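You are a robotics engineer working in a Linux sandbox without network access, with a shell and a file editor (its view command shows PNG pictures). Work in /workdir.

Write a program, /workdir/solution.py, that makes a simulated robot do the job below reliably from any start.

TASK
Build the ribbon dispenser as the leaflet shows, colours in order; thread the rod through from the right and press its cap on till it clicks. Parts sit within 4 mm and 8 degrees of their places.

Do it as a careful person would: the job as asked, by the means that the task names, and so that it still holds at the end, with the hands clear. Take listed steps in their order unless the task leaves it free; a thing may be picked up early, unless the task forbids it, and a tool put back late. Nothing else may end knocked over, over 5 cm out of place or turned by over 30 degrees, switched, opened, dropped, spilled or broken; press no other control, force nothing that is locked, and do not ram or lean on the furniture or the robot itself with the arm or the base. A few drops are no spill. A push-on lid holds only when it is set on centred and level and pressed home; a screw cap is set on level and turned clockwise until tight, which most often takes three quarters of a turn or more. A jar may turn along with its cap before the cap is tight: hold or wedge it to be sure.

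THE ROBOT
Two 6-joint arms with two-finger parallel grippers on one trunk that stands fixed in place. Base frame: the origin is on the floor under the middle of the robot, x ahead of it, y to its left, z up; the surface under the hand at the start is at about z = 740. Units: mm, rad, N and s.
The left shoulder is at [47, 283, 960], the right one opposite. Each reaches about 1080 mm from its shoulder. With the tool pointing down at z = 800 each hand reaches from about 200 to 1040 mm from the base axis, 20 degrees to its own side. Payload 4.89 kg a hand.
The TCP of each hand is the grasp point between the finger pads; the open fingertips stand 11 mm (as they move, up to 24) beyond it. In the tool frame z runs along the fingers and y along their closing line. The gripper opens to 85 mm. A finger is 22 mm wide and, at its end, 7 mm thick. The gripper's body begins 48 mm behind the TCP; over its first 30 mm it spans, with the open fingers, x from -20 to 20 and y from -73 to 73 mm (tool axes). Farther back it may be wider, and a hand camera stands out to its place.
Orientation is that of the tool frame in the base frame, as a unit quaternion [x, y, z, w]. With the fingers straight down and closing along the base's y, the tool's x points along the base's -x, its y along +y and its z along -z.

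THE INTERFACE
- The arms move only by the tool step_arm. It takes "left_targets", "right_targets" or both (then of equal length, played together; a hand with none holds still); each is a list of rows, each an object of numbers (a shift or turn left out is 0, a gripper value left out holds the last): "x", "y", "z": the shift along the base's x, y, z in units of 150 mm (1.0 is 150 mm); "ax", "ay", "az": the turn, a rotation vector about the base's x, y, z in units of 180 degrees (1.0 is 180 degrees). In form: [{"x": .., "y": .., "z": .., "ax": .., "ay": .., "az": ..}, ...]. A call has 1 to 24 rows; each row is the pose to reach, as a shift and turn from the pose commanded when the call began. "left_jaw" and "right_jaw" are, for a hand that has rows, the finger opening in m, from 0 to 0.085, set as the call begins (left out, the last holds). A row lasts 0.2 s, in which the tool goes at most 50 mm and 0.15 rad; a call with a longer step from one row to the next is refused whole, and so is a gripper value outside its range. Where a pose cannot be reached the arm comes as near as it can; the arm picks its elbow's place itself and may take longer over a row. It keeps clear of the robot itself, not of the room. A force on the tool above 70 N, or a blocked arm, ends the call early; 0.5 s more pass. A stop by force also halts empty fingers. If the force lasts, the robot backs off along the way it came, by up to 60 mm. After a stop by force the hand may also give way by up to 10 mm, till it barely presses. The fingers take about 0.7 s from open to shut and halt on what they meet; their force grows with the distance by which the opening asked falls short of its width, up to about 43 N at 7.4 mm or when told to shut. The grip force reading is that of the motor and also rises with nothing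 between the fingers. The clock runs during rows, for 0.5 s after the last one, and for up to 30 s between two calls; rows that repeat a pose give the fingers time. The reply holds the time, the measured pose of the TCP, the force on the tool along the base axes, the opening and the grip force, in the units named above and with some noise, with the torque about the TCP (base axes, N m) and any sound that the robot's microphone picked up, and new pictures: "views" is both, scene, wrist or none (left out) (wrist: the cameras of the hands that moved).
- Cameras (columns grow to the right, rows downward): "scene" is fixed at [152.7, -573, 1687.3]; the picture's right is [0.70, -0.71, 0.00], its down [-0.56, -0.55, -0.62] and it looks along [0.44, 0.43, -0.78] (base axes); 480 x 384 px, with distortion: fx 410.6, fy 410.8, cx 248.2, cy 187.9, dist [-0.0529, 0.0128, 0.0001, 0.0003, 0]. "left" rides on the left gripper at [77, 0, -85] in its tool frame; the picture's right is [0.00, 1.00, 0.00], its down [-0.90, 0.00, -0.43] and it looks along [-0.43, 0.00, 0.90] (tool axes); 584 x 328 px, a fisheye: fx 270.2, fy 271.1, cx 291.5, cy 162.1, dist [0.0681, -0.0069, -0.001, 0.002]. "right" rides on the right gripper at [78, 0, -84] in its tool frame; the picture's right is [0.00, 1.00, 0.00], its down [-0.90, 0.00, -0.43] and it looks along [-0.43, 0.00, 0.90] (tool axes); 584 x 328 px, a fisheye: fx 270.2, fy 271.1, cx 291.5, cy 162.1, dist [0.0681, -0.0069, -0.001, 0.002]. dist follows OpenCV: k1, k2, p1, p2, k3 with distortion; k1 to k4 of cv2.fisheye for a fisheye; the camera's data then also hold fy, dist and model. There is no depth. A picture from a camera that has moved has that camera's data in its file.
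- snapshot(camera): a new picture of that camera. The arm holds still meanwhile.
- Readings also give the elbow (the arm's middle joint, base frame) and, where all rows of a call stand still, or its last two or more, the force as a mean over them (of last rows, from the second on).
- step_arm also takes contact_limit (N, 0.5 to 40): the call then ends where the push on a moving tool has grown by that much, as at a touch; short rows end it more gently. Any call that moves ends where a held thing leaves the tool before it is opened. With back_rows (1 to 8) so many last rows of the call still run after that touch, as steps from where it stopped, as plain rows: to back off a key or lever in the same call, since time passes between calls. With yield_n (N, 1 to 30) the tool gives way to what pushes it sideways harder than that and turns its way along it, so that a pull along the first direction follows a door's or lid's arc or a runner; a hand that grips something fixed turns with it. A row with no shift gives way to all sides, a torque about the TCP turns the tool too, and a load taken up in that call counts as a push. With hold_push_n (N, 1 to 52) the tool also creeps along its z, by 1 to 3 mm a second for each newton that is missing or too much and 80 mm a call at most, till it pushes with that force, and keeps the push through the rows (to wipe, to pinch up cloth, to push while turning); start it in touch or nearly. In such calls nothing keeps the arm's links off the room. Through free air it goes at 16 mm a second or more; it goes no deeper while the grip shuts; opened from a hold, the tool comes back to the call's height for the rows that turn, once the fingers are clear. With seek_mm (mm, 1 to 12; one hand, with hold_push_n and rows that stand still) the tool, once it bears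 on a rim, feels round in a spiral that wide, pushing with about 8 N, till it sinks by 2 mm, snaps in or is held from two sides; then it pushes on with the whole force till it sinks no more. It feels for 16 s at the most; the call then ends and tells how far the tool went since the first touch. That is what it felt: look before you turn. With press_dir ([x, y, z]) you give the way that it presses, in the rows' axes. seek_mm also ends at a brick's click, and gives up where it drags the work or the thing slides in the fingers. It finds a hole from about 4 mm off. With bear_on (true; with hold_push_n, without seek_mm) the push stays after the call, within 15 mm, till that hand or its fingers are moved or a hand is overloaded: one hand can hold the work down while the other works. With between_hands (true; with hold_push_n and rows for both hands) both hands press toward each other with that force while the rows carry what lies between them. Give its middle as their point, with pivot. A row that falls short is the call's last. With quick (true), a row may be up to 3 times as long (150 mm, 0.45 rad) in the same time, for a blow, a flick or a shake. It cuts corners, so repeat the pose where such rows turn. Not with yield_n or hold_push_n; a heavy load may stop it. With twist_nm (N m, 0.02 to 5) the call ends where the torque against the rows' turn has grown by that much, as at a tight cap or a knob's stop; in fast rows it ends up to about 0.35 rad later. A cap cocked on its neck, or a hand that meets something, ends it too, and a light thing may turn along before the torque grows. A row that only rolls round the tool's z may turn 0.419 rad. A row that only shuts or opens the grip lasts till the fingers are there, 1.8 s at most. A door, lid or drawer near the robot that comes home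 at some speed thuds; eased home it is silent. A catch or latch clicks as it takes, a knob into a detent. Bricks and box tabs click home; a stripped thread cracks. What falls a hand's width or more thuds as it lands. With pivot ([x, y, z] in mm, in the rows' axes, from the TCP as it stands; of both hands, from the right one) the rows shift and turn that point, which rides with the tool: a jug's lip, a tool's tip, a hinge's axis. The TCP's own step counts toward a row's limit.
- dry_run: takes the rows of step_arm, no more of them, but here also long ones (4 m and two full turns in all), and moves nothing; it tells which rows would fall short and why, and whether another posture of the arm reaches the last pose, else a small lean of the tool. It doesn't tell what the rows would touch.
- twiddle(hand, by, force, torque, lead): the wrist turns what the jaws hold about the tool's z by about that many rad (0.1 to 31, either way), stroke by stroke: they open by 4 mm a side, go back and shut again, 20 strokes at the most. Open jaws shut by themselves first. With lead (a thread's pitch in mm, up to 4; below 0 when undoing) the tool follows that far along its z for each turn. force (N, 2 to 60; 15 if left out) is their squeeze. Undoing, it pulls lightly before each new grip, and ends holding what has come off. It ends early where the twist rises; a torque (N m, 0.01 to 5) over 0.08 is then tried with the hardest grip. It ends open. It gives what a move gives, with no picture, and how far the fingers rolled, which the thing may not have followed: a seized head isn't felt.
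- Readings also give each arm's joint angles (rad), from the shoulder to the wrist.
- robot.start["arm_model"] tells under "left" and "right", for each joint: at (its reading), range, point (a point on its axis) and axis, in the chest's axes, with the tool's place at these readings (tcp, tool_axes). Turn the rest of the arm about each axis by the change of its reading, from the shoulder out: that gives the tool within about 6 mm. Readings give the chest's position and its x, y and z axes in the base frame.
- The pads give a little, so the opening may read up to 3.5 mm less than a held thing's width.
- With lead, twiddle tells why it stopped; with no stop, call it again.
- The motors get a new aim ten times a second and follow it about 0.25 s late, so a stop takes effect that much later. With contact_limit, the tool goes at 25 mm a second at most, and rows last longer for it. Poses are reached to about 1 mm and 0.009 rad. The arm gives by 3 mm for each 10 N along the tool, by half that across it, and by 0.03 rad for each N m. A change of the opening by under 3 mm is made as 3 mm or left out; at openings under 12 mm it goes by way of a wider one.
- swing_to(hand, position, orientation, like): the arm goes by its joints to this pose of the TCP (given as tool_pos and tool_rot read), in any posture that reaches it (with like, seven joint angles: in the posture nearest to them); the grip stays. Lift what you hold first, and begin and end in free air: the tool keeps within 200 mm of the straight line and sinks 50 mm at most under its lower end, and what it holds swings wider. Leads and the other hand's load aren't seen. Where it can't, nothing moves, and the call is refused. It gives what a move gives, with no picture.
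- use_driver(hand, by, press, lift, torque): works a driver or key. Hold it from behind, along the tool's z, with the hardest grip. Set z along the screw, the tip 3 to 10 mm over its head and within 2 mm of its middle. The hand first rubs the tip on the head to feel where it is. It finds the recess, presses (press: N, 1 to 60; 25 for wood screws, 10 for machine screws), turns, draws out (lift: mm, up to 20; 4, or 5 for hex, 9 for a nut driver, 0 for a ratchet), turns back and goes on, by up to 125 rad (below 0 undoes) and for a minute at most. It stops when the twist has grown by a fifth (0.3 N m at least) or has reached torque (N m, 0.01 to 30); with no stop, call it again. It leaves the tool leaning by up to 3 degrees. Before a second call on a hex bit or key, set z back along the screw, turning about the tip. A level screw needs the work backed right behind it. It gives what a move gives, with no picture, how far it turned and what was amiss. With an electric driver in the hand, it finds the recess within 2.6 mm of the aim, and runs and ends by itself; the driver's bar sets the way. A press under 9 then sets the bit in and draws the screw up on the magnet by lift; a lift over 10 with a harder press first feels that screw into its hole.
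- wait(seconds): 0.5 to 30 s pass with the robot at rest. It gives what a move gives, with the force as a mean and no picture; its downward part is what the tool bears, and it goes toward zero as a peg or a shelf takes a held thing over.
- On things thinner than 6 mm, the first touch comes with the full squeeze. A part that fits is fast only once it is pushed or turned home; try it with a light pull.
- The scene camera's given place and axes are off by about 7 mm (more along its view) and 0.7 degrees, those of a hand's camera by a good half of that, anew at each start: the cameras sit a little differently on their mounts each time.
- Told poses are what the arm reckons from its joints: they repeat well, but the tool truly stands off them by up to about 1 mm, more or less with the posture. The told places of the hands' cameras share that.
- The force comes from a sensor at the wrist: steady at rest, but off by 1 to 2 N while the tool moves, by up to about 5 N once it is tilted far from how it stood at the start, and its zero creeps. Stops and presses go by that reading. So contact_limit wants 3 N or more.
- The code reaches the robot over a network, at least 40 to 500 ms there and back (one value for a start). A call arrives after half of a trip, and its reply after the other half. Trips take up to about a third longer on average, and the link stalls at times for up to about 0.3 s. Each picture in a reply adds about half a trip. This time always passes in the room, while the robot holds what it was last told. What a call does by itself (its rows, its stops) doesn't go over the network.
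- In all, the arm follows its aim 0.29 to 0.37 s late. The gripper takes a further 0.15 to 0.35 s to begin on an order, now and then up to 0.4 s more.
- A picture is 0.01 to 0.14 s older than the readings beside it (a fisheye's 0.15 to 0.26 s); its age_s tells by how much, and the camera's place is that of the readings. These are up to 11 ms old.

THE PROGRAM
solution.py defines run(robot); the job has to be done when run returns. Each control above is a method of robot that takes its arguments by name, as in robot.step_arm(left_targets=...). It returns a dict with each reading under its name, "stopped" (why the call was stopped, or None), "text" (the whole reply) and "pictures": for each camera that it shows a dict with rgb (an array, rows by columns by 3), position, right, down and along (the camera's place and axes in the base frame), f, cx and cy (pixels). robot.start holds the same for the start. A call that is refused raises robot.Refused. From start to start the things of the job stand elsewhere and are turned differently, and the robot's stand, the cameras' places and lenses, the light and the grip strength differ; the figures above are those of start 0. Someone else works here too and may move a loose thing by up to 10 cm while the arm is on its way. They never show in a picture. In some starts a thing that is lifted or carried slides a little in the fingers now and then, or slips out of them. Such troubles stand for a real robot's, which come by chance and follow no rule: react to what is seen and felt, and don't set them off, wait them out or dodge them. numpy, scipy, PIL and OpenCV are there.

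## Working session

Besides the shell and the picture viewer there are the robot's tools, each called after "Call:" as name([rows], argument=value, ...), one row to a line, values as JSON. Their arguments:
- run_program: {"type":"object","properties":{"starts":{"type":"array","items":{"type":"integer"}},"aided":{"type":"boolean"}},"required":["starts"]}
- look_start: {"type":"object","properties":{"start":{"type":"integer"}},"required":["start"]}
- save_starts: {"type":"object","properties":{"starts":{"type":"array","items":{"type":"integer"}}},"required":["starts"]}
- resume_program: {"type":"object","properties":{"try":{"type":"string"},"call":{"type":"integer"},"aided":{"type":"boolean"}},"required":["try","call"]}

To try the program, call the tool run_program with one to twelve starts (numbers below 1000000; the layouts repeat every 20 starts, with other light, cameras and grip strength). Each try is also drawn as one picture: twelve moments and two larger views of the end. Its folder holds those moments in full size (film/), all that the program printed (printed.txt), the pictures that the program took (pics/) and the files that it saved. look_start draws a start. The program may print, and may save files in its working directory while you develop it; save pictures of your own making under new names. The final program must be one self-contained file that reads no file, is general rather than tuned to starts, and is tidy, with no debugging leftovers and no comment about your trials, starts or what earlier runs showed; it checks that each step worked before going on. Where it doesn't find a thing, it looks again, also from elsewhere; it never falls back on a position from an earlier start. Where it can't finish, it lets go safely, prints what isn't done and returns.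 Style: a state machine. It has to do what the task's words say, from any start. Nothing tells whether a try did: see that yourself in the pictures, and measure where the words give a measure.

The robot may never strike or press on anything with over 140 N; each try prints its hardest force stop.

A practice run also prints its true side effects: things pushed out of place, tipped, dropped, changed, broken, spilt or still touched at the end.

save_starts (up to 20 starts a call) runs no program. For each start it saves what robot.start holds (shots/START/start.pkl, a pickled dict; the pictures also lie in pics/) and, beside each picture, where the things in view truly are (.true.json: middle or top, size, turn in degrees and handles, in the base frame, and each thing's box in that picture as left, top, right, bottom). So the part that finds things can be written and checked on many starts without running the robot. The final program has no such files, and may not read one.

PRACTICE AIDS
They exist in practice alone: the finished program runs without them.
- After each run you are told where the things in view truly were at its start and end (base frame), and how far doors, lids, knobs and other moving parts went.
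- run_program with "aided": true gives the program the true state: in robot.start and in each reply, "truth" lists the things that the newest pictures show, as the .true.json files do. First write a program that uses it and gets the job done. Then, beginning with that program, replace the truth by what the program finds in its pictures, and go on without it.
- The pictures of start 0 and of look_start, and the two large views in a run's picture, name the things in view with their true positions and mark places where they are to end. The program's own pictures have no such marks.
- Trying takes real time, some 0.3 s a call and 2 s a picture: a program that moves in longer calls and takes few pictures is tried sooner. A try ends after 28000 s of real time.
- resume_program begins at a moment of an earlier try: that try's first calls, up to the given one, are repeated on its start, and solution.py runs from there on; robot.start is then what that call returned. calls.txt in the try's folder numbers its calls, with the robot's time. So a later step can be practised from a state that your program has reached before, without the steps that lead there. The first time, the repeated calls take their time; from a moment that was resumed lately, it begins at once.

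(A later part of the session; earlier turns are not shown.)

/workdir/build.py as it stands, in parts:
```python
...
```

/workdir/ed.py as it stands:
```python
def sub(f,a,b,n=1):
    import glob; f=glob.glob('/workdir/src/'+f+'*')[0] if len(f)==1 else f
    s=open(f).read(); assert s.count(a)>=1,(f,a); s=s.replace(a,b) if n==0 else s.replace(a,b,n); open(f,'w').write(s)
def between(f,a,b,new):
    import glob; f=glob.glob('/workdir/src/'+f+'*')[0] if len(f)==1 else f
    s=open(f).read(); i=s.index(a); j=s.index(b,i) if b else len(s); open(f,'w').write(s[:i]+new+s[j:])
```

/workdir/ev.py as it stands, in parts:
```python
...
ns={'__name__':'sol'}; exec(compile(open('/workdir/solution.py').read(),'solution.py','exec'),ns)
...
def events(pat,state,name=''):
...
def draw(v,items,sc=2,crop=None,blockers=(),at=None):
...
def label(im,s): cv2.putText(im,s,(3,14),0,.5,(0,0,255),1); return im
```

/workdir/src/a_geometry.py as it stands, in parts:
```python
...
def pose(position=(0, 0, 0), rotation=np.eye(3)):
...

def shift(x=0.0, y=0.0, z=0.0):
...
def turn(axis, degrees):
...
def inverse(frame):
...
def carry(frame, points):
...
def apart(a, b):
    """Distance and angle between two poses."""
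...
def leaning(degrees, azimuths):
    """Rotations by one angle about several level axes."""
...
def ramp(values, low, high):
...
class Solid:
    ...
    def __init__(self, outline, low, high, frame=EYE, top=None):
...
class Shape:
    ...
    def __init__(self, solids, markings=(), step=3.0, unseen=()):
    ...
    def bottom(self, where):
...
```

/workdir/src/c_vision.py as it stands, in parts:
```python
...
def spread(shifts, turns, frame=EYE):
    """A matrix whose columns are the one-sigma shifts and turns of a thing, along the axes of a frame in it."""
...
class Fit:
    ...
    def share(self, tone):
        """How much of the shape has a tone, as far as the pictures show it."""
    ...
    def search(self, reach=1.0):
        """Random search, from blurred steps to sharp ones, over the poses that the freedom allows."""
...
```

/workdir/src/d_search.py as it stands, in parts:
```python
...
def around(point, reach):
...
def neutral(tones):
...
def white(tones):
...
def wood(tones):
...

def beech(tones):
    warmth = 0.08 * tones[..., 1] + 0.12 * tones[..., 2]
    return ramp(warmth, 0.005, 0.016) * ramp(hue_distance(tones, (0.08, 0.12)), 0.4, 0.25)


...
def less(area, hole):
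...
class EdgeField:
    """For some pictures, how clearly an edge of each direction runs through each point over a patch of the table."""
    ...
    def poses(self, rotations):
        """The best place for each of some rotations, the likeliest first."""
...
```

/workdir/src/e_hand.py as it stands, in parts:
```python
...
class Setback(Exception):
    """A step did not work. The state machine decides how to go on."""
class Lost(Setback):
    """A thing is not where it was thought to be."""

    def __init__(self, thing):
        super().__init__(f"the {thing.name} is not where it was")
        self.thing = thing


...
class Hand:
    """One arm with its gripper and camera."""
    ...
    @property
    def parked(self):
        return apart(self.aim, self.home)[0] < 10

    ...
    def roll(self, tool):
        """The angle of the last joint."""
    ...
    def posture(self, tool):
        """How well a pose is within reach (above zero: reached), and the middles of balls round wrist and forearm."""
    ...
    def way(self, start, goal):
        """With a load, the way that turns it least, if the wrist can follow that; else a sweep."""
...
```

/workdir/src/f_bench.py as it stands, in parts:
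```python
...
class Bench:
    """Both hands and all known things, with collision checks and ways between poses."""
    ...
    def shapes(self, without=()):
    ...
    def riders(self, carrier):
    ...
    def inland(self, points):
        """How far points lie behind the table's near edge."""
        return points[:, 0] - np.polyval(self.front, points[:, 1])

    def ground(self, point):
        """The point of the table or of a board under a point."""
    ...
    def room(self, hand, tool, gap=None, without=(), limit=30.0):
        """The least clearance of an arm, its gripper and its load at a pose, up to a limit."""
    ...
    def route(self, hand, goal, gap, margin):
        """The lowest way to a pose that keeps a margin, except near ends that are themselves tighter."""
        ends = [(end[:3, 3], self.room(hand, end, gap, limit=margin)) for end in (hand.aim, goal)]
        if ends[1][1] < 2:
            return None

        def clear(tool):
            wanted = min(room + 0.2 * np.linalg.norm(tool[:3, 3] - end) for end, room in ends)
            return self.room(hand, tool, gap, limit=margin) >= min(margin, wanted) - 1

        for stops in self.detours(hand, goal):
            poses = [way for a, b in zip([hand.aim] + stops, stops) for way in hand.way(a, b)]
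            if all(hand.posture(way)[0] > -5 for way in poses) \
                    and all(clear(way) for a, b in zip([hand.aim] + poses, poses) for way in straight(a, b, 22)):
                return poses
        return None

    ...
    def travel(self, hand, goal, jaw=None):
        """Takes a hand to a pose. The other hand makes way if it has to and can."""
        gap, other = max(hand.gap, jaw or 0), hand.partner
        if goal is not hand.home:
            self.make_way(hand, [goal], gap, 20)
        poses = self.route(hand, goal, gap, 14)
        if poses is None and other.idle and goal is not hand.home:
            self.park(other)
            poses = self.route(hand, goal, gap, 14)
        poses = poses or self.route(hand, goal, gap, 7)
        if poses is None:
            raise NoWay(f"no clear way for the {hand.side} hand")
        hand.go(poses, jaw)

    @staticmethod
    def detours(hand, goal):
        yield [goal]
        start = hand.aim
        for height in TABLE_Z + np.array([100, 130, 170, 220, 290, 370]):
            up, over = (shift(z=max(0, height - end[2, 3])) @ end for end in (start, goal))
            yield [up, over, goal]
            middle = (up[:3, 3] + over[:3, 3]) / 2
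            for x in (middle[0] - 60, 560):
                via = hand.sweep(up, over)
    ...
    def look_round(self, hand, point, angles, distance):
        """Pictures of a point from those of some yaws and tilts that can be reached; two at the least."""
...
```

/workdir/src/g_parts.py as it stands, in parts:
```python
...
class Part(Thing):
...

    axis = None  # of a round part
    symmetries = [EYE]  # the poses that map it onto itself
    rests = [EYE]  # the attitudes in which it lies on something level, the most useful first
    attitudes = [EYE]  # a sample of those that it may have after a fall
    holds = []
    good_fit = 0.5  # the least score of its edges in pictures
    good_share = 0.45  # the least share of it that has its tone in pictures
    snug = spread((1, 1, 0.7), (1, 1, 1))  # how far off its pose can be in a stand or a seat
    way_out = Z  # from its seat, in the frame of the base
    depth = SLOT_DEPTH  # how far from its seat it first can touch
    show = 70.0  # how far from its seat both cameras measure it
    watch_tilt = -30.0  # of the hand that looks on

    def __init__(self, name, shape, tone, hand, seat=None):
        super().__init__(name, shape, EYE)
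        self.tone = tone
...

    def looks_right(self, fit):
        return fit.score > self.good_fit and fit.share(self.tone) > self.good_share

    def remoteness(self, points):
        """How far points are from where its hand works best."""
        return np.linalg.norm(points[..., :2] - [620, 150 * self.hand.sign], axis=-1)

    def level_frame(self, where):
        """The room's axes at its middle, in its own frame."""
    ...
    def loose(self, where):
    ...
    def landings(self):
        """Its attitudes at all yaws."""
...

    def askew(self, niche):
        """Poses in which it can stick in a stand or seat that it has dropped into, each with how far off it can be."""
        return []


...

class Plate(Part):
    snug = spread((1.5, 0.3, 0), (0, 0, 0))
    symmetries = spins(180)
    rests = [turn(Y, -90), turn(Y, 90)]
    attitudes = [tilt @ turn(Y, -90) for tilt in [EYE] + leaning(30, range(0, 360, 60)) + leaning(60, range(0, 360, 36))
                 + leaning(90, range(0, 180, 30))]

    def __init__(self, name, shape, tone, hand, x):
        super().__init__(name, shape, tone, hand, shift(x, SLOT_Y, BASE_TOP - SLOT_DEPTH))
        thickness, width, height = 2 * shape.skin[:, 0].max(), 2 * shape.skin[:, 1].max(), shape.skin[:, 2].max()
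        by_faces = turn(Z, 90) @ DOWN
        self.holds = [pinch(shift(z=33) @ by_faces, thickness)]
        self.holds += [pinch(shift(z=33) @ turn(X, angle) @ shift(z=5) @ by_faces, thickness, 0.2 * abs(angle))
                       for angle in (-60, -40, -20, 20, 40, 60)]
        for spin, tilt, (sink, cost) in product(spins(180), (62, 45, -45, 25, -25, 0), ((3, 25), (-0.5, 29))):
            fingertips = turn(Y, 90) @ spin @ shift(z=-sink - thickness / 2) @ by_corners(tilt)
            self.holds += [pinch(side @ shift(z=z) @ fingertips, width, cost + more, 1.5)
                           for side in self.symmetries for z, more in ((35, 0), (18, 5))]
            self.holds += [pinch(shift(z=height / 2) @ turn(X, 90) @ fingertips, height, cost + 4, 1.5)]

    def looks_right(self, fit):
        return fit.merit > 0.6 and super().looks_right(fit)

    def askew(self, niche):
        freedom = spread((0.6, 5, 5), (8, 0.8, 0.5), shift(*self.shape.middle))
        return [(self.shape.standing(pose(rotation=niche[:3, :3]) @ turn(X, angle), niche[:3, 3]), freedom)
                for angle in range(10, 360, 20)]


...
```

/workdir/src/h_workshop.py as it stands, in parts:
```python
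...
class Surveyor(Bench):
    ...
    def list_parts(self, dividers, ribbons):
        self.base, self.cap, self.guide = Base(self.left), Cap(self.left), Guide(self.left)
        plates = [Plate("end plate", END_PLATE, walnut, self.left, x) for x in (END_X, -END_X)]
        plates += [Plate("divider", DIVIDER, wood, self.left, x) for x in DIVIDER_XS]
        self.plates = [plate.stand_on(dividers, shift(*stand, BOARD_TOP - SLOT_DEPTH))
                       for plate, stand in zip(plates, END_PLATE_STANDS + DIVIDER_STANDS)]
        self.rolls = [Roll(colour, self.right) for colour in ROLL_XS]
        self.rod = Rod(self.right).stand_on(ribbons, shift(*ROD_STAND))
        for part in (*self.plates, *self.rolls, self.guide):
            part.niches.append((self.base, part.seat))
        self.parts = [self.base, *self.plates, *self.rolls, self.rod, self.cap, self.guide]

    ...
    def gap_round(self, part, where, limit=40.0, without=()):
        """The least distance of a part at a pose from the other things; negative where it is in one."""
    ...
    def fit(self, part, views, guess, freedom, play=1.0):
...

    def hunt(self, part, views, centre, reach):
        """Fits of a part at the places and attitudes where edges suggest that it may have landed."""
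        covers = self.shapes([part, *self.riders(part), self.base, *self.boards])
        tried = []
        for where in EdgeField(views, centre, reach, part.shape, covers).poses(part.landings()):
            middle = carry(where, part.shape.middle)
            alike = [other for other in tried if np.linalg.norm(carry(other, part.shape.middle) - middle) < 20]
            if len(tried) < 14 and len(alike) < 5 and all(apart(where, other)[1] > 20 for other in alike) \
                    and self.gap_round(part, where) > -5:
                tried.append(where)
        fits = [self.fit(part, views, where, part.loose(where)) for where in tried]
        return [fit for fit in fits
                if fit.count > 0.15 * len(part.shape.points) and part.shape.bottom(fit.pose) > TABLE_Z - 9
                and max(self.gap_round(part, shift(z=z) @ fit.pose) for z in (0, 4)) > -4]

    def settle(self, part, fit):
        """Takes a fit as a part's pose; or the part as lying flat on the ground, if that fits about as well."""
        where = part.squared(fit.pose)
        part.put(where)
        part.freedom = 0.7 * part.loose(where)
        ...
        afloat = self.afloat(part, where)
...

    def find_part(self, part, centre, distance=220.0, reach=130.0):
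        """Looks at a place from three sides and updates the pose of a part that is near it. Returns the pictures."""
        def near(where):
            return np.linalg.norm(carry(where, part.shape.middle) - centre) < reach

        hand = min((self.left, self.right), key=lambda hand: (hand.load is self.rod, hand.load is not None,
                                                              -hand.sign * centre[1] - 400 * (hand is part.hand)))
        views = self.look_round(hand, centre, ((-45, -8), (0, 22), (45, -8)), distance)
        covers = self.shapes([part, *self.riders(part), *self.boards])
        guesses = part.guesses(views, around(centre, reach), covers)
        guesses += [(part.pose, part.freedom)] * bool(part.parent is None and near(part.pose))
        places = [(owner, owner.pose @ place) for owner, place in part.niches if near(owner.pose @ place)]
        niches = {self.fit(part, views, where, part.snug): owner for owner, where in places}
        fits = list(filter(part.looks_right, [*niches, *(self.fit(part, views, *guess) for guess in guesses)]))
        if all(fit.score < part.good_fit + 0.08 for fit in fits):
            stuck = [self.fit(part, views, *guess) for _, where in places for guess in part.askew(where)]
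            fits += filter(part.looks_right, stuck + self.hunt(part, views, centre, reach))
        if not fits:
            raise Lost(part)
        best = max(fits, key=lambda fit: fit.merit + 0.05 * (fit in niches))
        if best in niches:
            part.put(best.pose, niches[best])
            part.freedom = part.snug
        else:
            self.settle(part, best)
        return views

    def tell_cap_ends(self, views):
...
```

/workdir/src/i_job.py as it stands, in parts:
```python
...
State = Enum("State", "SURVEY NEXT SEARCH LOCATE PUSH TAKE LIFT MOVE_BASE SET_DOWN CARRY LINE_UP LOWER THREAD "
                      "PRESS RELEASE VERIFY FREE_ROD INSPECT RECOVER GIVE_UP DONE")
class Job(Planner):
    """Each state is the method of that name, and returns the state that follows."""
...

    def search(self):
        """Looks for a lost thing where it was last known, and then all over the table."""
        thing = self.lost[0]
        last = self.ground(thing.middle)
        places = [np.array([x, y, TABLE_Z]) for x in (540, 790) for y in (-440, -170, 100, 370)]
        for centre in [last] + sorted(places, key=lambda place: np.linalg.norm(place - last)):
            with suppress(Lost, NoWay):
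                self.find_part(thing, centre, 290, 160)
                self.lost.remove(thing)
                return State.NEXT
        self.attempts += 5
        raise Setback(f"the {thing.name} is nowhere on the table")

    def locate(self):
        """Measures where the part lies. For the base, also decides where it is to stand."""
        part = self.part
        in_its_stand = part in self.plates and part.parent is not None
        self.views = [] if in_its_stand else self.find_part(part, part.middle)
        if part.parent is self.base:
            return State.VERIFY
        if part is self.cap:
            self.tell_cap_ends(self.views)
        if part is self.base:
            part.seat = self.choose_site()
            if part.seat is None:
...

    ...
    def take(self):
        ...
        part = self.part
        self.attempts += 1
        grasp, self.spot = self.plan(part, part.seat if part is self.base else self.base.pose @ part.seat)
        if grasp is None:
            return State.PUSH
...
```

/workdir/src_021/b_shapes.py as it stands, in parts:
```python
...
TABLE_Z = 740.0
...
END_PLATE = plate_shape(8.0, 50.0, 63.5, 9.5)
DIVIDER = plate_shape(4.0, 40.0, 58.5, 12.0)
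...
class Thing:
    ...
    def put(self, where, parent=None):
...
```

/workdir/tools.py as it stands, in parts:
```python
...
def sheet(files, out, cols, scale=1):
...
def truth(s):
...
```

View /workdir/v/a.png

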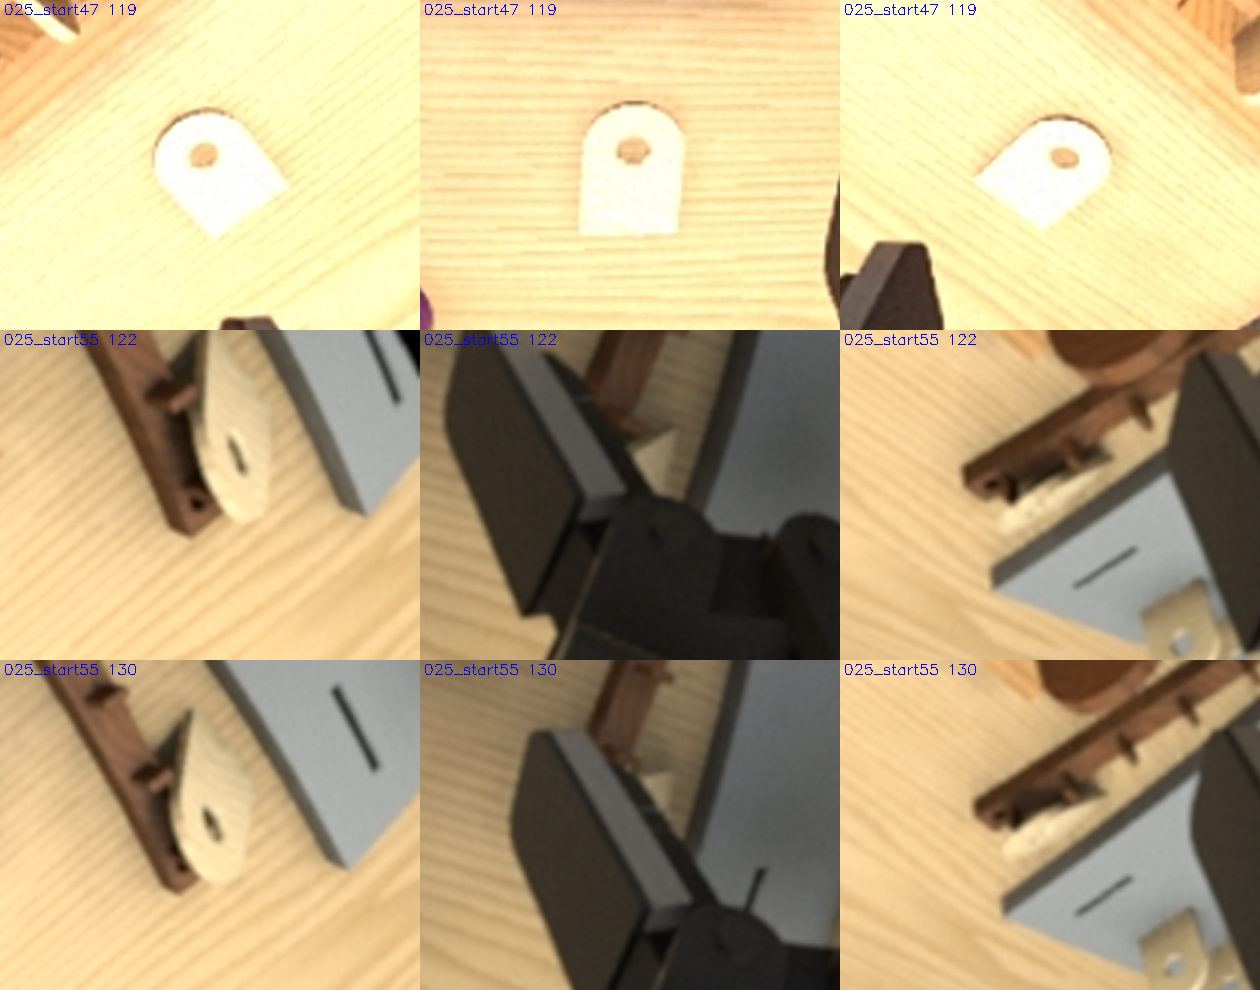

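```bash
cd /workdir && grep -n '^#' runs/025_start55/printed.txt | sed -n '22,40p'; awk '/^FAULT/,/^#298/' runs/025_start55/printed.txt | grep '^ *f' | awk '{ if ($6>0.58) print }' | cut -c1-140 | head -30; cat > t47.py <<'E'
from ev import *
import sys
out=[]
pat,call=sys.argv[1].split(':')
for run,c,job,views in events(pat,'SEARCH'):
    if c!=int(call): continue
    part=job.lost[0]; name=ns['_NAMES'][id(part.shape)]
    tr=[t for v in views for t in v.truth if t['name']==name and t['tilt']>5][0]
    for k in range(0,len(views),3):
        V=views[k:k+3]
        cen=np.mean([carry(v.pose@turn(X,13),290*Z) for v in V],0)
        d=np.linalg.norm((cen-tr['centre'])[:2]); print(k,cen.round(),'dist %.0f'%d)
        if d<170:
            for v in V: out.append(label(draw(v,[],3,(420,330),at=tr['centre']),run+' %d'%k))
            fits=sorted(job.hunt(part,V,job.ground(cen),160),key=lambda f:-f.score)
            for f in fits[:4]: print('   sc %.2f merit %.2f n%d share %.2f'%(f.score,f.merit,f.count,f.share(part.tone)),'err',(carry(f.pose,f.shape.middle)-tr['centre']).round(1),'up',f.pose[2,:3])
sheet(out,'v/a.png',3,1)
E
python t47.py 025_start55:130
```

```text
49:#85 LOCATE divider
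50:#85 TAKE divider
53:#90 LIFT divider
54:#92 CARRY divider
58:#96 RECOVER divider
59:#98 SEARCH divider
193:#122 LOCATE divider
229:#128 RECOVER divider
230:#130 SEARCH divider
417:#184 RECOVER divider
418:#186 SEARCH divider
605:#240 RECOVER divider
606:#242 SEARCH divider
793:#296 RECOVER divider
794:#298 GIVE_UP divider
     f34 #104 divider v3 sc 0.60 n65 d[0.5, -26.9, -9.2] r[2.0, -0.0, -0.1] err [17.4, -53.1, -36.9] tilt 0 dyaw -0.3
     f52 #104 divider v3 sc 0.62 n57 d[-1.0, -24.5, -1.3] r[0.4, 0.0, 0.2] err [-89.9, -128.2, -11.7] tilt 54 dyaw -14.4
     f61 #104 divider v3 sc 0.60 n53 d[-1.0, 24.8, 0.0] r[2.2, 0.3, -0.3] err [-91.1, -128.2, -10.7] tilt 54 dyaw -14.7
     f98 #116 divider v3 sc 0.73 n92 d[0.8, -25.4, -6.6] r[18.9, 0.1, -0.2] err [4.0, -55.1, -35.7] tilt 0 dyaw -0.3
     f99 #116 divider v3 sc 0.70 n93 d[0.8, -27.2, 1.3] r[0.1, -0.2, -0.3] err [6.9, -54.6, -36.2] tilt 0 dyaw -0.5
     f107 #116 divider v3 sc 0.83 n88 d[0.7, 35.6, 20.0] r[19.2, -0.3, 0.4] err [16.5, -53.2, -36.5] tilt 0 dyaw -0.0
     f109 #116 divider v3 sc 0.75 n98 d[0.6, 27.8, -1.6] r[-17.2, 0.4, 0.3] err [17.9, -53.3, -35.5] tilt 0 dyaw -0.7
     f110 #116 divider v3 sc 0.84 n76 d[0.5, 13.7, -20.1] r[-35.6, 0.7, 0.2] err [8.4, -54.6, -34.9] tilt 0 dyaw -0.9
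     f141 #122 divider v3 sc 0.88 n87 d[0.3, 28.9, 8.2] r[0.4, 0.0, 0.2] err [-83.0, -129.4, -15.7] tilt 54 dyaw -14.4
     f149 #122 divider v3 sc 0.79 n64 d[5.4, -2.2, 0.4] r[-3.0, -10.9, -3.1] err [-91.5, -193.3, 2.9] tilt 54 dyaw 4.0
     f161 #128 divider v3 sc 0.88 n46 d[-5.1, -0.5, 0.1] r[-1.1, 6.3, 2.9] err [-91.7, -192.9, 1.1] tilt 54 dyaw -6.8
     f195 #136 divider v3 sc 0.91 n32 d[-5.5, -0.2, 0.0] r[-0.6, 7.1, 2.9] err [-91.8, -192.7, 1.1] tilt 54 dyaw -5.0
     f289 #154 divider v3 sc 0.64 n109 d[-7.7, -8.5, -7.3] r[-1.7, 3.5, -14.5] err [-154.2, -101.2, -6.9] tilt 54 dyaw 75.7
     f294 #160 divider v3 sc 0.72 n96 d[0.8, -24.9, -7.3] r[17.8, 0.0, -0.4] err [4.8, -55.1, -35.0] tilt 0 dyaw -0.3
     f295 #160 divider v3 sc 0.85 n86 d[0.8, -27.0, 9.8] r[-0.1, -0.3, -0.2] err [-1.5, -55.7, -36.0] tilt 0 dyaw -0.6
     f303 #160 divider v3 sc 0.71 n77 d[0.8, 38.1, 7.1] r[17.8, -0.3, 0.4] err [3.6, -55.1, -35.2] tilt 0 dyaw -0.1
     f304 #160 divider v3 sc 0.80 n92 d[0.6, 27.4, 8.3] r[0.2, 0.2, 0.2] err [16.4, -53.4, -36.3] tilt 0 dyaw -0.5
     f305 #160 divider v3 sc 0.74 n93 d[0.7, 25.7, -4.0] r[-18.4, 0.5, 0.3] err [14.9, -53.8, -34.9] tilt 0 dyaw -0.7
     f306 #160 divider v3 sc 0.74 n85 d[0.5, 14.0, -19.5] r[-35.8, 0.8, 0.2] err [9.1, -54.5, -34.7] tilt 0 dyaw -1.0
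     f380 #192 divider v3 sc 0.94 n29 d[-5.7, -1.0, 0.1] r[-0.5, 7.0, 2.6] err [-91.0, -192.8, 0.8] tilt 54 dyaw -1.6
     f411 #192 divider v3 sc 0.68 n65 d[-1.5, 0.4, 0.9] r[6.5, 1.1, -3.7] err [-82.9, -175.5, 1.9] tilt 54 dyaw -1.6
     f428 #198 divider v3 sc 0.89 n88 d[0.2, 28.8, 8.1] r[-0.0, 0.2, 0.2] err [-83.1, -129.4, -15.8] tilt 54 dyaw -14.6
     f470 #210 divider v3 sc 0.63 n107 d[-7.4, -8.4, -5.7] r[-1.3, 3.4, -14.5] err [-154.3, -102.1, -7.0] tilt 54 dyaw 75.7
     f476 #216 divider v3 sc 0.59 n71 d[0.6, -4.4, -38.5] r[3.7, 0.7, -0.1] err [8.8, -54.7, -35.8] tilt 0 dyaw -0.2
     f480 #216 divider v3 sc 0.84 n86 d[0.8, -27.3, 9.8] r[-0.1, -0.0, -0.2] err [-1.5, -55.8, -36.3] tilt 0 dyaw -0.3
     f488 #216 divider v3 sc 0.70 n71 d[1.0, 38.6, 5.0] r[16.3, -0.5, 0.2] err [1.4, -55.5, -35.7] tilt 0 dyaw 0.2
     f490 #216 divider v3 sc 0.70 n97 d[0.9, 26.6, -2.5] r[-18.2, 0.2, 0.1] err [16.6, -53.6, -35.2] tilt 0 dyaw -0.5
     f565 #248 divider v3 sc 0.94 n31 d[-5.4, -0.5, 0.0] r[-0.7, 6.6, 2.6] err [-91.5, -192.7, 0.9] tilt 54 dyaw -1.9
     f586 #248 divider v3 sc 0.60 n81 d[-0.2, -0.7, 0.9] r[0.2, 0.5, 3.4] err [-83.1, -245.0, 3.1] tilt 54 dyaw -23.1
     f595 #248 divider v3 sc 0.71 n52 d[-0.4, -0.1, 1.3] r[6.0, -0.9, -0.5] err [-82.5, -175.3, 2.1] tilt 54 dyaw -77.3
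0 [ 608. -112.  737.] dist 213
3 [ 543. -170.  737.] dist 295
6 [ 793. -170.  738.] dist 269
9 [543.  99. 737.] dist 155
   sc 0.64 merit 0.56 n108 share 0.31 err [-154.2 -101.8   -7.2] up [-0.25  0.97  0.03]
   sc 0.47 merit 0.44 n217 share 0.89 err [-147.6   -1.9   -8.4] up [ 1.   -0.06 -0.08]
   sc 0.40 merit 0.37 n234 share 0.48 err [-98.6 -16.3   0.5] up [0.27 0.96 0.05]
   sc 0.40 merit 0.37 n200 share 0.94 err [-141.5   -1.5   -9.6] up [0.99 0.08 0.14]
12 [793.  99. 737.] dist 98
   sc 0.45 merit 0.42 n179 share 0.94 err [24.1  5.8 -2.4] up [ 0.01  0.99 -0.11]
   sc 0.34 merit 0.31 n174 share 1.00 err [18.6  6.4  8.6] up [-0.16  0.01  0.99]
   sc 0.29 merit 0.28 n251 share 0.97 err [22.3  4.3 19.3] up [-0.14  0.54  0.83]
   sc 0.29 merit 0.27 n190 share 0.97 err [19.  11.6  6.4] up [ 0.13 -0.06  0.99]
15 [ 538. -439.  748.] dist 543
18 [ 786. -438.  747.] dist 527
21 [543. 369. 737.] dist 327
24 [793. 370. 737.] dist 304
```

View /workdir/v/a.png

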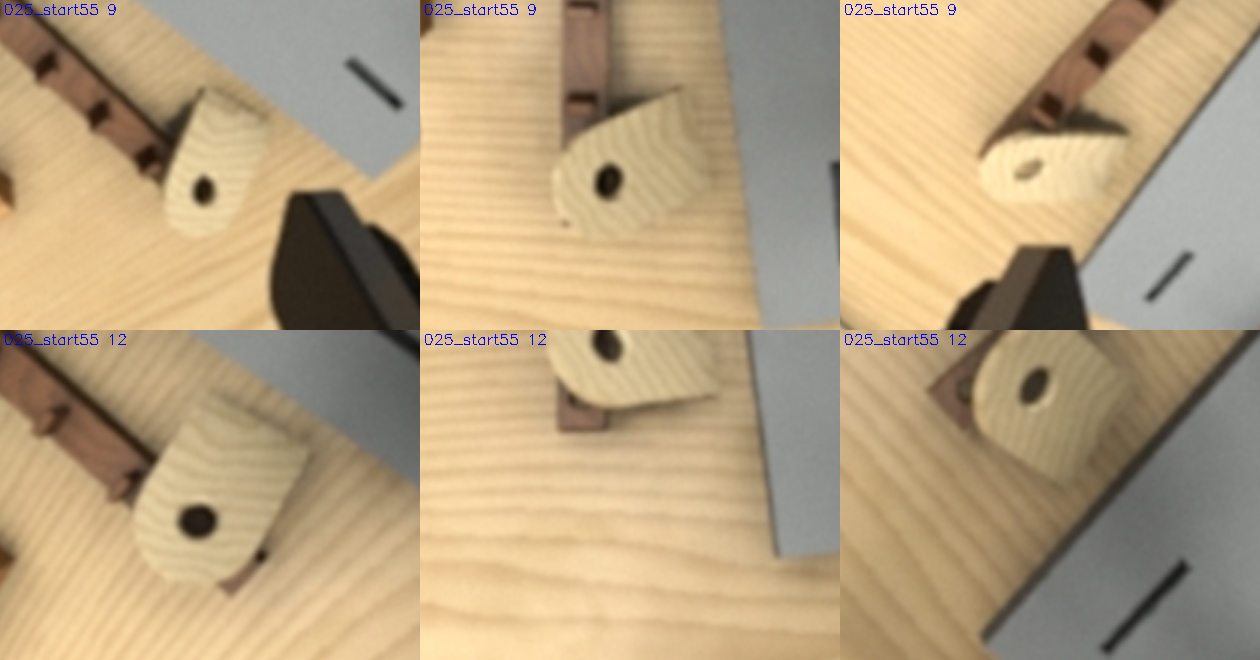

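```bash
cd /workdir && cat > t48.py <<'E'
from ev import *
import sys,time
pat,call=sys.argv[1].split(':')
print(len(DIVIDER.points),len(END_PLATE.points))
for run,c,job,views in events(pat,'SEARCH'):
    if c!=int(call): continue
    part=job.lost[0]; name=ns['_NAMES'][id(part.shape)]
    tr=[t for v in views for t in v.truth if t['name']==name and t['tilt']>5][0]
    for k in range(0,len(views),3):
        V=views[k:k+3]
        cen=np.mean([carry(v.pose@turn(X,13),290*Z) for v in V],0)
        d=np.linalg.norm((cen-tr['centre'])[:2]); print(k,cen.round(),'dist %.0f'%d)
        if d<170:
            t=time.time(); E=EdgeField(V,job.ground(cen),160,part.shape,[])
            P=sorted(map(E.best_place,part.landings()),key=lambda p:-p[0]); print('  t %.1f'%(time.time()-t),len(P)); n=0
            for i,(s,w) in enumerate(P[:300]):
                e=carry(w,part.shape.middle)-tr['centre']
                if (np.linalg.norm(e)<15 or i<4) and n<9:
                    n+=1; f=job.fit(part,V,w,part.loose(w)); print('   rank',i,'s %.1f'%s,e.round(),'gap %.0f'%job.gap_round(part,w),'-> sc %.2f n%d'%(f.score,f.count),(carry(f.pose,f.shape.middle)-tr['centre']).round(1),f.pose[2,:3],'gap %.1f share %.2f'%(job.gap_round(part,f.pose),f.share(part.tone)))
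E
python t48.py 025_start55:98
```

```text
226 297
0 [665.  54. 737.] dist 42
  t 8.1 1150
   rank 0 s 25.3 [-55.  13. -12.] gap -4 -> sc 0.27 n165 [-53.8   9.5 -14.7] [ 0.99 -0.07  0.07] gap -5.0 share 1.00
   rank 1 s 24.1 [0. 0. 3.] gap -2 -> sc 0.45 n318 [-0.4  2.3  4.7] [ 0.96 -0.17  0.24] gap -0.0 share 0.99
   rank 2 s 23.9 [0. 0. 5.] gap 3 -> sc 0.46 n321 [0.1 1.9 3.7] [ 0.93 -0.19  0.32] gap 0.4 share 0.99
   rank 3 s 23.4 [ 48. 110.  11.] gap -4 -> sc 0.28 n226 [ 48.5 116.5   8.8] [ 0.59 -0.48  0.65] gap -2.3 share 0.02
   rank 4 s 23.3 [ 8. -2.  0.] gap -2 -> sc 0.39 n343 [ 6.6 -1.8 -0.8] [ 0.77 -0.35  0.53] gap -0.6 share 0.97
   rank 5 s 23.2 [0. 3. 3.] gap -2 -> sc 0.45 n318 [-0.4  2.3  4.6] [ 0.96 -0.17  0.24] gap 0.0 share 0.99
   rank 6 s 23.0 [0. 0. 0.] gap -2 -> sc 0.52 n354 [ 1.  -0.8 -0.3] [ 0.81 -0.01  0.59] gap 0.1 share 0.99
   rank 7 s 22.7 [0. 0. 0.] gap -1 -> sc 0.45 n319 [-0.2  2.2  4.1] [ 0.94 -0.19  0.27] gap -0.1 share 0.99
   rank 10 s 21.7 [0. 0. 3.] gap -2 -> sc 0.44 n315 [-0.8  2.3  4.6] [ 0.97 -0.15  0.2 ] gap -0.8 share 0.99
3 [543. 100. 737.] dist 155
  t 7.8 1150
   rank 0 s 27.8 [ -86. -109.    3.] gap -2 -> sc 0.00 n0 [ -90.1 -112.2   -0.6] [ 1.    0.05 -0.01] gap -6.8 share 0.00
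   rank 1 s 27.1 [ -89. -106.    8.] gap -2 -> sc 0.38 n51 [ -84.4 -111.6    2.3] [ 0.99 -0.01  0.16] gap -7.4 share 0.88
   rank 2 s 24.2 [-146.   -1.   -7.] gap -2 -> sc 0.42 n213 [-147.9   -1.5   -7.5] [ 0.99 -0.05 -0.14] gap -4.3 share 0.81
   rank 3 s 23.3 [-56.  11.  -7.] gap -1 -> sc 0.29 n192 [-56.5  11.8 -11.8] [ 0.98  0.17 -0.09] gap -3.0 share 0.99
   rank 21 s 19.6 [ 1. -1.  0.] gap -2 -> sc 0.55 n360 [ 2.1 -1.1 -1.4] [ 0.81 -0.03  0.59] gap -0.9 share 0.98
   rank 22 s 19.5 [ 4. -1.  0.] gap -2 -> sc 0.55 n360 [ 2.3 -1.1 -1.6] [ 0.81 -0.03  0.59] gap -1.1 share 0.98
   rank 24 s 19.4 [-1.  1.  3.] gap -2 -> sc 0.41 n321 [0.5 1.6 2.3] [ 0.93 -0.16  0.33] gap -1.0 share 0.99
   rank 26 s 19.3 [ 4. -1.  0.] gap -2 -> sc 0.55 n360 [ 2.3 -1.1 -1.6] [ 0.81 -0.03  0.59] gap -1.1 share 0.98
   rank 27 s 19.1 [-4. -9.  0.] gap -5 -> sc 0.38 n352 [-5.7 -6.2  3.9] [0.92 0.38 0.11] gap -2.0 share 0.86
6 [793. 100. 737.] dist 98
  t 7.2 1150
   rank 0 s 24.3 [231. -41.  37.] gap -3 -> sc 0.49 n137 [233.8 -43.8  36.3] [ 0.56  0.25 -0.79] gap -8.6 share 0.12
   rank 1 s 23.9 [231. -56.  27.] gap -13 -> sc 0.00 n0 [231.  -56.3  26.9] [ 0.5   0.27 -0.82] gap -13.0 share 0.00
   rank 2 s 22.7 [1. 1. 5.] gap 2 -> sc 0.58 n231 [0.2 2.4 4.2] [0.96 0.14 0.24] gap -1.2 share 0.98
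   rank 3 s 22.6 [1. 1. 3.] gap -2 -> sc 0.59 n232 [0.2 2.4 4. ] [0.96 0.13 0.23] gap -1.5 share 0.98
   rank 17 s 20.6 [1. 1. 3.] gap -2 -> sc 0.59 n232 [0.2 2.4 4. ] [0.96 0.13 0.23] gap -1.5 share 0.98
   rank 20 s 20.6 [1. 1. 5.] gap 1 -> sc 0.58 n231 [0.2 2.4 4.2] [0.96 0.14 0.24] gap -1.2 share 0.98
   rank 22 s 20.2 [1. 1. 0.] gap -1 -> sc 0.61 n253 [ 0.4 -0.9 -0.7] [0.81 0.04 0.59] gap -0.2 share 0.96
   rank 24 s 20.0 [1. 1. 3.] gap -1 -> sc 0.59 n233 [0.2 2.4 3.9] [0.96 0.13 0.23] gap -1.6 share 0.98
   rank 26 s 19.9 [1. 1. 3.] gap -1 -> sc 0.59 n232 [0.2 2.4 3.9] [0.96 0.13 0.23] gap -1.6 share 0.98
9 [ 543. -171.  737.] dist 295
```

```bash
cd /workdir && cat > t49.py <<'E'
from ev import *
import sys
Hand.go=ns['_go']
tot=0
for run,c,job,views in events(sys.argv[1],'CARRY'):
    part=job.part; hand=job.hand
    if not hand.load: continue
    path=[]
    def go(self,poses,jaw=None):
        if self is hand: path.extend(poses)
        self.aim=self.pose=poses[-1]
    Hand.go=go
    start=hand.aim
    try: ns['_carry0'](job) if '_carry0' in ns else Job.carry.__closure__[0].cell_contents(job)
    except Setback as e: print(run,c,part.name,e); continue
    M=np.array([carry(t@part.place,part.shape.middle) for t in [start]+path]); I=job.inland(M); tot+=1
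    up=np.array([abs((t@part.place)[2,2]) for t in [start]+path])
    if I.min()<min(I[0],I[-1],110)-12: print(run,c,part.name,'inland %.0f..%.0f min %.0f'%(I[0],I[-1],I.min()),'rows',len(path),'top %.0f'%(M[:,2].max()-740),'from',M[0].round(),'to',M[-1].round(),'via',M[I.argmin()].round())
print(tot)
E
python build.py >/dev/null; python t49.py 025 2>&1 | cut -c1-190
```

```text
025_start49 91 divider inland 297..175 min 36 rows 13 top 111 from [821. 292. 817.] to [699. 140. 851.] via [560. 201. 838.]
025_start49 112 divider inland 301..175 min 36 rows 15 top 111 from [825. 346. 817.] to [699. 108. 851.] via [560. 210. 848.]
025_start49 247 green roll inland 183..175 min 36 rows 32 top 120 from [ 707. -148.  810.] to [699. 124. 860.] via [560.  51. 847.]
025_start49 291 green roll inland 269..175 min 36 rows 29 top 120 from [ 793. -169.  810.] to [699. 124. 860.] via [560.  51. 847.]
025_start49 318 red roll inland 286..175 min 36 rows 49 top 120 from [ 810. -233.  810.] to [699.  92. 860.] via [560.  55. 852.]
025_start49 347 red roll inland 173..175 min 36 rows 57 top 120 from [697. -42. 796.] to [699.  92. 860.] via [560.  55. 852.]
025_start49 375 yellow roll inland 165..175 min 36 rows 45 top 120 from [ 689. -240.  810.] to [699.  60. 860.] via [560.  21. 849.]
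025_start50 122 divider inland 315..112 min -16 rows 15 top 111 from [891. 162. 817.] to [688.  38. 851.] via [560.  79. 840.]
025_start50 141 divider inland 325..112 min -16 rows 15 top 111 from [901. 215. 817.] to [688.   6. 851.] via [560.  84. 848.]
025_start50 238 green roll inland 172..112 min -16 rows 29 top 121 from [ 748. -255.  811.] to [688.  22. 861.] via [560. -51. 847.]
025_start50 267 red roll inland 305..112 min -16 rows 61 top 121 from [ 881. -362.  811.] to [688. -10. 861.] via [560. -48. 852.]
025_start50 293 red roll inland 257..112 min -16 rows 34 top 121 from [ 833. -305.  810.] to [688. -10. 861.] via [560. -48. 852.]
025_start50 320 yellow roll inland 182..112 min -16 rows 48 top 121 from [ 758. -369.  810.] to [688. -42. 861.] via [560. -81. 849.]
025_start50 350 purple roll inland 314..112 min 52 rows 59 top 121 from [ 890. -229.  810.] to [688. -74. 861.] via [ 628. -113.  849.]
025_start50 463 guide inland 387..62 min -9 rows 16 top 105 from [963. 163. 797.] to [638.  -9. 805.] via [567.  67. 845.]
025_start54 332 yellow roll inland 199..181 min 84 rows 42 top 121 from [ 675. -420.  811.] to [ 657. -108.  861.] via [ 560. -147.  849.]
025_start58 92 divider inland 274..220 min 32 rows 13 top 111 from [802. 106. 817.] to [748.   8. 851.] via [560.  41. 840.]
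025_start58 113 divider inland 279..220 min 32 rows 14 top 111 from [807. 160. 817.] to [748. -24. 851.] via [560.  49. 838.]
025_start58 154 divider inland 254..220 min 33 rows 25 top 111 from [782. 470. 786.] to [748. -24. 851.] via [561. 202. 838.]
025_start58 279 white roll inland 378..220 min 32 rows 61 top 121 from [ 906. -275.  797.] to [748.  25. 861.] via [560. -47. 849.]
025_start58 307 green roll inland 171..220 min 32 rows 31 top 121 from [ 699. -309.  810.] to [748.  -8. 861.] via [560. -80. 847.]
025_start58 334 green roll inland 80..220 min 32 rows 34 top 121 from [ 608. -143.  809.] to [748.  -8. 861.] via [560. -80. 847.]
025_start58 363 red roll inland 100..220 min 32 rows 61 top 121 from [628. -93. 796.] to [748. -40. 861.] via [560. -77. 852.]
025_start58 391 yellow roll inland 172..220 min 32 rows 50 top 121 from [ 700. -399.  810.] to [748. -72. 861.] via [ 560. -111.  849.]
025_start58 415 yellow roll inland 226..220 min 32 rows 53 top 121 from [ 754. -234.  808.] to [748. -72. 861.] via [ 560. -111.  849.]
025_start58 601 guide inland 230..170 min 32 rows 15 top 77 from [758. 337. 805.] to [698. -39. 805.] via [560. 111. 817.]
191
```

```bash
cd /workdir && cat > t50.py <<'E'
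from ev import *
import sys
want={('025_start50',122),('025_start50',238),('025_start58',601),('025_start58',363),('025_start50',463),('025_start49',91)}
_route=Bench.route
def route(self,hand,goal,gap,margin):
    if hand.load:
      print('  route to',goal[:3,3].round(),'from',hand.aim[:3,3].round(),'rolls %.0f %.0f'%(hand.roll(hand.aim),hand.roll(goal)))
      for stops in list(self.detours(hand,goal))[:11]:
        poses=[way for a,b in zip([hand.aim]+stops,stops) for way in hand.way(a,b)]
        ease=min(hand.posture(w)[0] for w in poses)
        rooms=[self.room(hand,w,gap,[hand.partner],14) for w in poses[2:-2]] or [14]; w=poses[2:-2][int(np.argmin(rooms))] if poses[2:-2] else goal
        who=[t.name for t in self.things if self.room(hand,w,gap,[hand.partner,t],14)>min(rooms)+.1] if min(rooms)<13 else ''
        ok=ease>-5 and min(rooms)>=13
        print('     ',[s[:3,3].round().astype(int).tolist() for s in stops[1:2]],'ease %.0f room %.0f'%(ease,min(rooms)),who,'OK'*bool(ok))
        if ok: break
    return _route(self,hand,goal,gap,margin)
Bench.route=route
def go(self,poses,jaw=None): self.aim=self.pose=poses[-1]
Hand.go=go
for run,c,job,views in events('025','CARRY'):
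    if (run,c) not in want: continue
    print(run,c,job.part.name,'leaflet',job.things[0].pose[:3,3].round(),'front',np.round(job.front,2))
    job.hand.partner.aim=job.hand.partner.pose=job.hand.partner.home
    Job.carry.__closure__[0].cell_contents(job)
E
python t50.py 2>&1 | cut -c1-150
```

```text
025_start49 91 divider leaflet [955. 105. 740.] front [  0. 524.]
  route to [699. 140. 879.] from [821. 292. 845.] rolls -4 13
      [] ease 152 room 14  OK
025_start50 122 divider leaflet [1060.  -55.  740.] front [  0. 576.]
  route to [688.  38. 879.] from [891. 162. 845.] rolls -2 21
      [] ease 63 room 14  OK
025_start50 238 green roll leaflet [1060.  -55.  740.] front [  0. 576.]
  route to [ 688. -147.  831.] from [ 749. -242.  821.] rolls 55 48
      [] ease 79 room 14  OK
  route to [ 688. -171.  833.] from [ 688. -147.  831.] rolls 48 92
      [] ease 99 room 14  OK
  route to [688.  11. 873.] from [ 688. -171.  833.] rolls 92 73
      [] ease 120 room 6 ['divider', 'green roll'] 
      [[688, 11, 873]] ease 120 room -3 ['end plate', 'green roll'] 
      [[628, -61, 860]] ease 120 room 3 ['end plate', 'green roll'] 
      [[560, -61, 860]] ease 120 room 14  OK
025_start50 463 guide leaflet [1060.  -55.  740.] front [  0. 576.]
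  route to [630.  -9. 830.] from [955. 165. 822.] rolls -14 29
      [] ease 91 room -12 ['red roll', 'guide'] 
      [[630, -9, 840]] ease 60 room -12 ['red roll', 'guide'] 
      [[733, 68, 840]] ease 60 room -12 ['guide'] 
      [[560, 68, 840]] ease 60 room -12 ['green roll', 'guide'] 
      [[630, -9, 870]] ease 57 room 13  OK
025_start58 363 red roll leaflet [1000.  -65.  740.] front [  0. 528.]
  route to [ 748. -177.  831.] from [ 621. -104.  807.] rolls -139 53
      [] ease 79 room -0 ['red roll', 'base'] 
      [[748, -177, 840]] ease 79 room 10 ['end plate'] 
      [[625, -141, 840]] ease 79 room 14  OK
  route to [ 748. -200.  833.] from [ 748. -177.  831.] rolls 53 95
      [] ease 96 room 14  OK
  route to [748. -50. 873.] from [ 748. -200.  833.] rolls 95 80
      [] ease 120 room 14  OK
025_start58 601 guide leaflet [1000.  -65.  740.] front [  0. 528.]
  route to [698. -39. 828.] from [759. 342. 827.] rolls 59 26
      [] ease 124 room -12 ['red roll', 'guide'] 
      [[698, -39, 840]] ease 122 room -11 ['white roll', 'guide'] 
      [[668, 113, 840]] ease 122 room 8 ['white roll', 'guide'] 
      [[560, 113, 840]] ease 122 room 14  OK
```

```bash
cd /workdir && python - <<'E'
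from ed import *
# routes that keep a load over the table
between('f','    def route(self','        ends = ','''    def route(self, hand, goal, gap, margin, brink=120.0):
        """The lowest way to a pose that keeps a margin, except near ends that are themselves tighter."""
''')
sub('f','for stops in self.detours(hand, goal):','for stops in self.detours(hand, goal, brink):')
sub('f','''        poses = poses or self.route(hand, goal, gap, 7)
''','''        poses = poses or self.route(hand, goal, gap, 7) or self.route(hand, goal, gap, 7, -np.inf)
''')
between('f','    @staticmethod\n    def detours','    def park','''    def detours(self, hand, goal, brink):
        """Lists of stops, from low to high. None draws a load nearer to the table's edge than the brink."""
        yield [goal]
        start = hand.aim
        for height in TABLE_Z + np.array([100, 130, 170, 220, 290, 370]):
            up, over = (shift(z=max(0, height - end[2, 3])) @ end for end in (start, goal))
            yield [up, over, goal]
            sweep = hand.sweep(up, over)
            via = sweep[len(sweep) // 2]
            most = max(0, self.inland(via[:3, 3]) - brink) if hand.load else np.inf
            for back in sorted({min(60, most), min(via[0, 3] - 560, most)} - {0}, key=abs):
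                yield [up, shift(x=-back) @ via, over, goal]

''')
sub('f','return points[:, 0] - np.polyval(self.front, points[:, 1])','return points[..., 0] - np.polyval(self.front, points[..., 1])')
# likeness
sub('d','''def beech(tones):''','''def plywood(tones):
    """In a strong light it burns out to white."""
    return np.maximum(wood(tones), 0.6 * neutral(tones) * ramp(tones[..., 0], -0.05, 0.03))


def beech(tones):''')
sub('h','Plate("divider", DIVIDER, wood,','Plate("divider", DIVIDER, plywood,')
between('g','    def looks_right(self, fit):\n        return fit.score','    def remoteness','''    def likeness(self, fit):
        """By how much a fit is better than it has to be."""
        return fit.score - self.good_fit + self.leeway - self.off_tone * (fit.share(self.tone) < self.good_share)

''')
between('g','    def looks_right(self, fit):\n        return fit.merit','    def askew(self, niche):\n        freedom','''    def likeness(self, fit):
        return super().likeness(fit) + fit.merit - fit.score - 0.1

''')
sub('g','''    snug = spread((1, 1, 0.7)''','''    off_tone = 1.0  # what a smaller share takes off the score
    leeway = 0.0  # what is let off the score, once it has been searched for in vain
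    snug = spread((1, 1, 0.7)''')
sub('g','''class Plate(Part):
''','''class Plate(Part):
    off_tone = 0.18
''')
sub('e','''    def __init__(self, thing):
        super().__init__(f"the {thing.name} is not where it was")
        self.thing = thing''','''    def __init__(self, thing, hints=()):
        super().__init__(f"the {thing.name} is not where it was")
        self.thing, self.hints = thing, list(hints)  # fits that were not good enough to be it''')
between('h','    def hunt(self','    def settle','''    def hunt(self, part, views, centre, reach, covers):
        """Fits of a part at the places and attitudes where edges suggest that it may have landed."""
        def possible(fit):
            return fit.count > 0.15 * len(part.shape.points) and part.shape.bottom(fit.pose) > TABLE_Z - 9 \\
                and max(self.gap_round(part, shift(z=z) @ fit.pose) for z in (0, 4)) > -4

        def fitted(poses):
            return list(filter(possible, (self.fit(part, views, where, part.loose(where)) for where in poses)))

        tried = []
        for where in EdgeField(views, centre, reach, part.shape, covers).poses(part.landings()):
            middle = carry(where, part.shape.middle)
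            alike = [other for other in tried if np.linalg.norm(carry(other, part.shape.middle) - middle) < 20]
            if len(tried) < 14 and len(alike) < 5 and all(apart(where, other)[1] > 20 for other in alike) \\
                    and self.gap_round(part, where) > -5:
                tried.append(where)
        fits = fitted(tried)
        for best in sorted(fits, key=part.likeness)[-1:]:
            frame = part.level_frame(best.pose)
            fits += fitted(best.pose @ frame @ tilt @ inverse(frame) for tilt in leaning(20, range(0, 360, 60)))
        return fits

    def stuck(self, part, views, niche):
        """Fits of a part that has dropped askew into a stand or seat."""
        fits = (self.fit(part, views, *guess) for guess in part.askew(niche))
        return [fit for fit in fits if part.shape.bottom(fit.pose) > niche[2, 3] - 4]

''')
between('h','        def near(where):\n            return np.linalg.norm(carry(where, part.shape.middle) - centre)','        if best in niches','''        def near(where):
            return np.linalg.norm(carry(where, part.shape.middle) - centre) < reach

        def unsure():
            return all(part.likeness(fit) < part.leeway + 0.08 for fit in fits)

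        hand = min((self.left, self.right), key=lambda hand: (hand.load is self.rod, hand.load is not None,
                                                              -hand.sign * centre[1] - 400 * (hand is part.hand)))
        views = self.look_round(hand, centre, ((-45, -8), (0, 22), (45, -8)), distance)
        left_out = [part, *self.riders(part), *self.boards]
        guesses = part.guesses(views, around(centre, reach), self.shapes(left_out))
        guesses += [(part.pose, part.freedom)] * bool(part.parent is None and near(part.pose))
        places = [(owner, owner.pose @ place) for owner, place in part.niches if near(owner.pose @ place)]
        niches = {self.fit(part, views, where, part.snug): owner for owner, where in places}
        fits = [*niches, *(self.fit(part, views, *guess) for guess in guesses)]
        if unsure():
            fits += [fit for _, where in places for fit in self.stuck(part, views, where)]
            fits += self.hunt(part, views, centre, reach, self.shapes([*left_out, self.base]))
        if unsure():
            fits += self.hunt(part, views, centre, reach, [])
        best = max((fit for fit in fits if part.likeness(fit) > 0), default=None,
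                   key=lambda fit: fit.merit + 0.05 * (fit in niches))
        if best is None:
            raise Lost(part, fits)
''')
between('i','    def search(self):','    def locate','''    def search(self):
        """Looks for a lost thing where it was last known, and then all over the table.

        If that is in vain, the next search begins with what came nearest to being it, and asks for less.
        """
        thing, hints = self.lost[0], []
        last = self.ground(thing.middle)
        places = [np.array([x, y, TABLE_Z]) for x in (540, 790) for y in (-440, -170, 100, 370)]
        for centre in [last] + sorted(places, key=lambda place: np.linalg.norm(place - last)):
            try:
                self.find_part(thing, centre, 290, 160)
            except (Lost, NoWay) as miss:
                hints += getattr(miss, "hints", [])
            else:
                self.lost.remove(thing)
                return State.NEXT
        self.attempts += 5
        if hints:
            thing.put(max(hints, key=thing.likeness).pose)
            thing.leeway = 0.12
        raise Setback(f"the {thing.name} is nowhere on the table")

''')
sub('i','''        self.attempts += 1
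        grasp, self.spot''','''        self.attempts += 1
        part.leeway = 0.0
        grasp, self.spot''')
E
python build.py; cat > t51.py <<'E'
"""All recorded SEARCH events: replay the places in order with the current code; report first acceptance vs truth."""
from ev import *
import sys,time
for pat in sys.argv[1:]:
    only=None
    if ':' in pat: pat,only=pat.split(':')
    for run,c,job,views in events(pat,'SEARCH'):
        if only and c!=int(only) or not job.lost: continue
        part=job.lost[0]; name=ns['_NAMES'][id(part.shape)]
        if part.tone is wood: part.tone=plywood
        def err(m):
            ts=[t for v in views for t in v.truth if t['name']==name]
            if not ts: return 'no truth'
            t=min(ts,key=lambda t:np.linalg.norm(m-t['centre'])); return '%.1f tilt %d'%(np.linalg.norm(m-t['centre']),t['tilt'])
        hints=[]; t0=time.time()
        for k in range(0,len(views)-1,3):
            V=views[k:k+3]; job.look_round=lambda *a: V
            v=V[0]; d=carry(v.pose@turn(X,13),Z)-v.pose[:3,3]; cen=job.ground(part.middle if k==0 else v.pose[:3,3]+d*(745-v.pose[2,3])/d[2])
            try: job.find_part(part,cen,290,160); print(run[4:],c,part.name,'place',k//3,'of',len(views)//3,'err',err(part.middle),'up',part.pose[2,:3].round(2),'%.0fs'%(time.time()-t0),flush=True); break
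            except Lost as e: hints+=e.hints
        else:
            h=sorted(hints,key=lambda f:-part.likeness(f))[:3]; print(run[4:],c,part.name,'MISS',[('%.2f'%part.likeness(f),f.count,err(carry(f.pose,part.shape.middle))) for f in h],flush=True)
E
(python t51.py 025_start47:119 025_start55:98 > /tmp/a.txt 2>&1 &  python t51.py 025_start55:130 > /tmp/b.txt 2>&1; wait); cat /tmp/a.txt /tmp/b.txt; python t49.py 025 2>&1 | cut -c1-190
```

```text
2334 lines
start47 119 divider place 0 of 9 err 0.8 tilt 90 up [1. 0. 0.] 27s
start55 98 divider place 1 of 4 err 138.5 tilt 54 up [1.   0.01 0.06] 82s
start55 130 divider MISS [('-0.02', 253, '1.1 tilt 54'), ('-0.02', 259, '1.1 tilt 54'), ('-0.02', 255, '1.0 tilt 54')]
191
```

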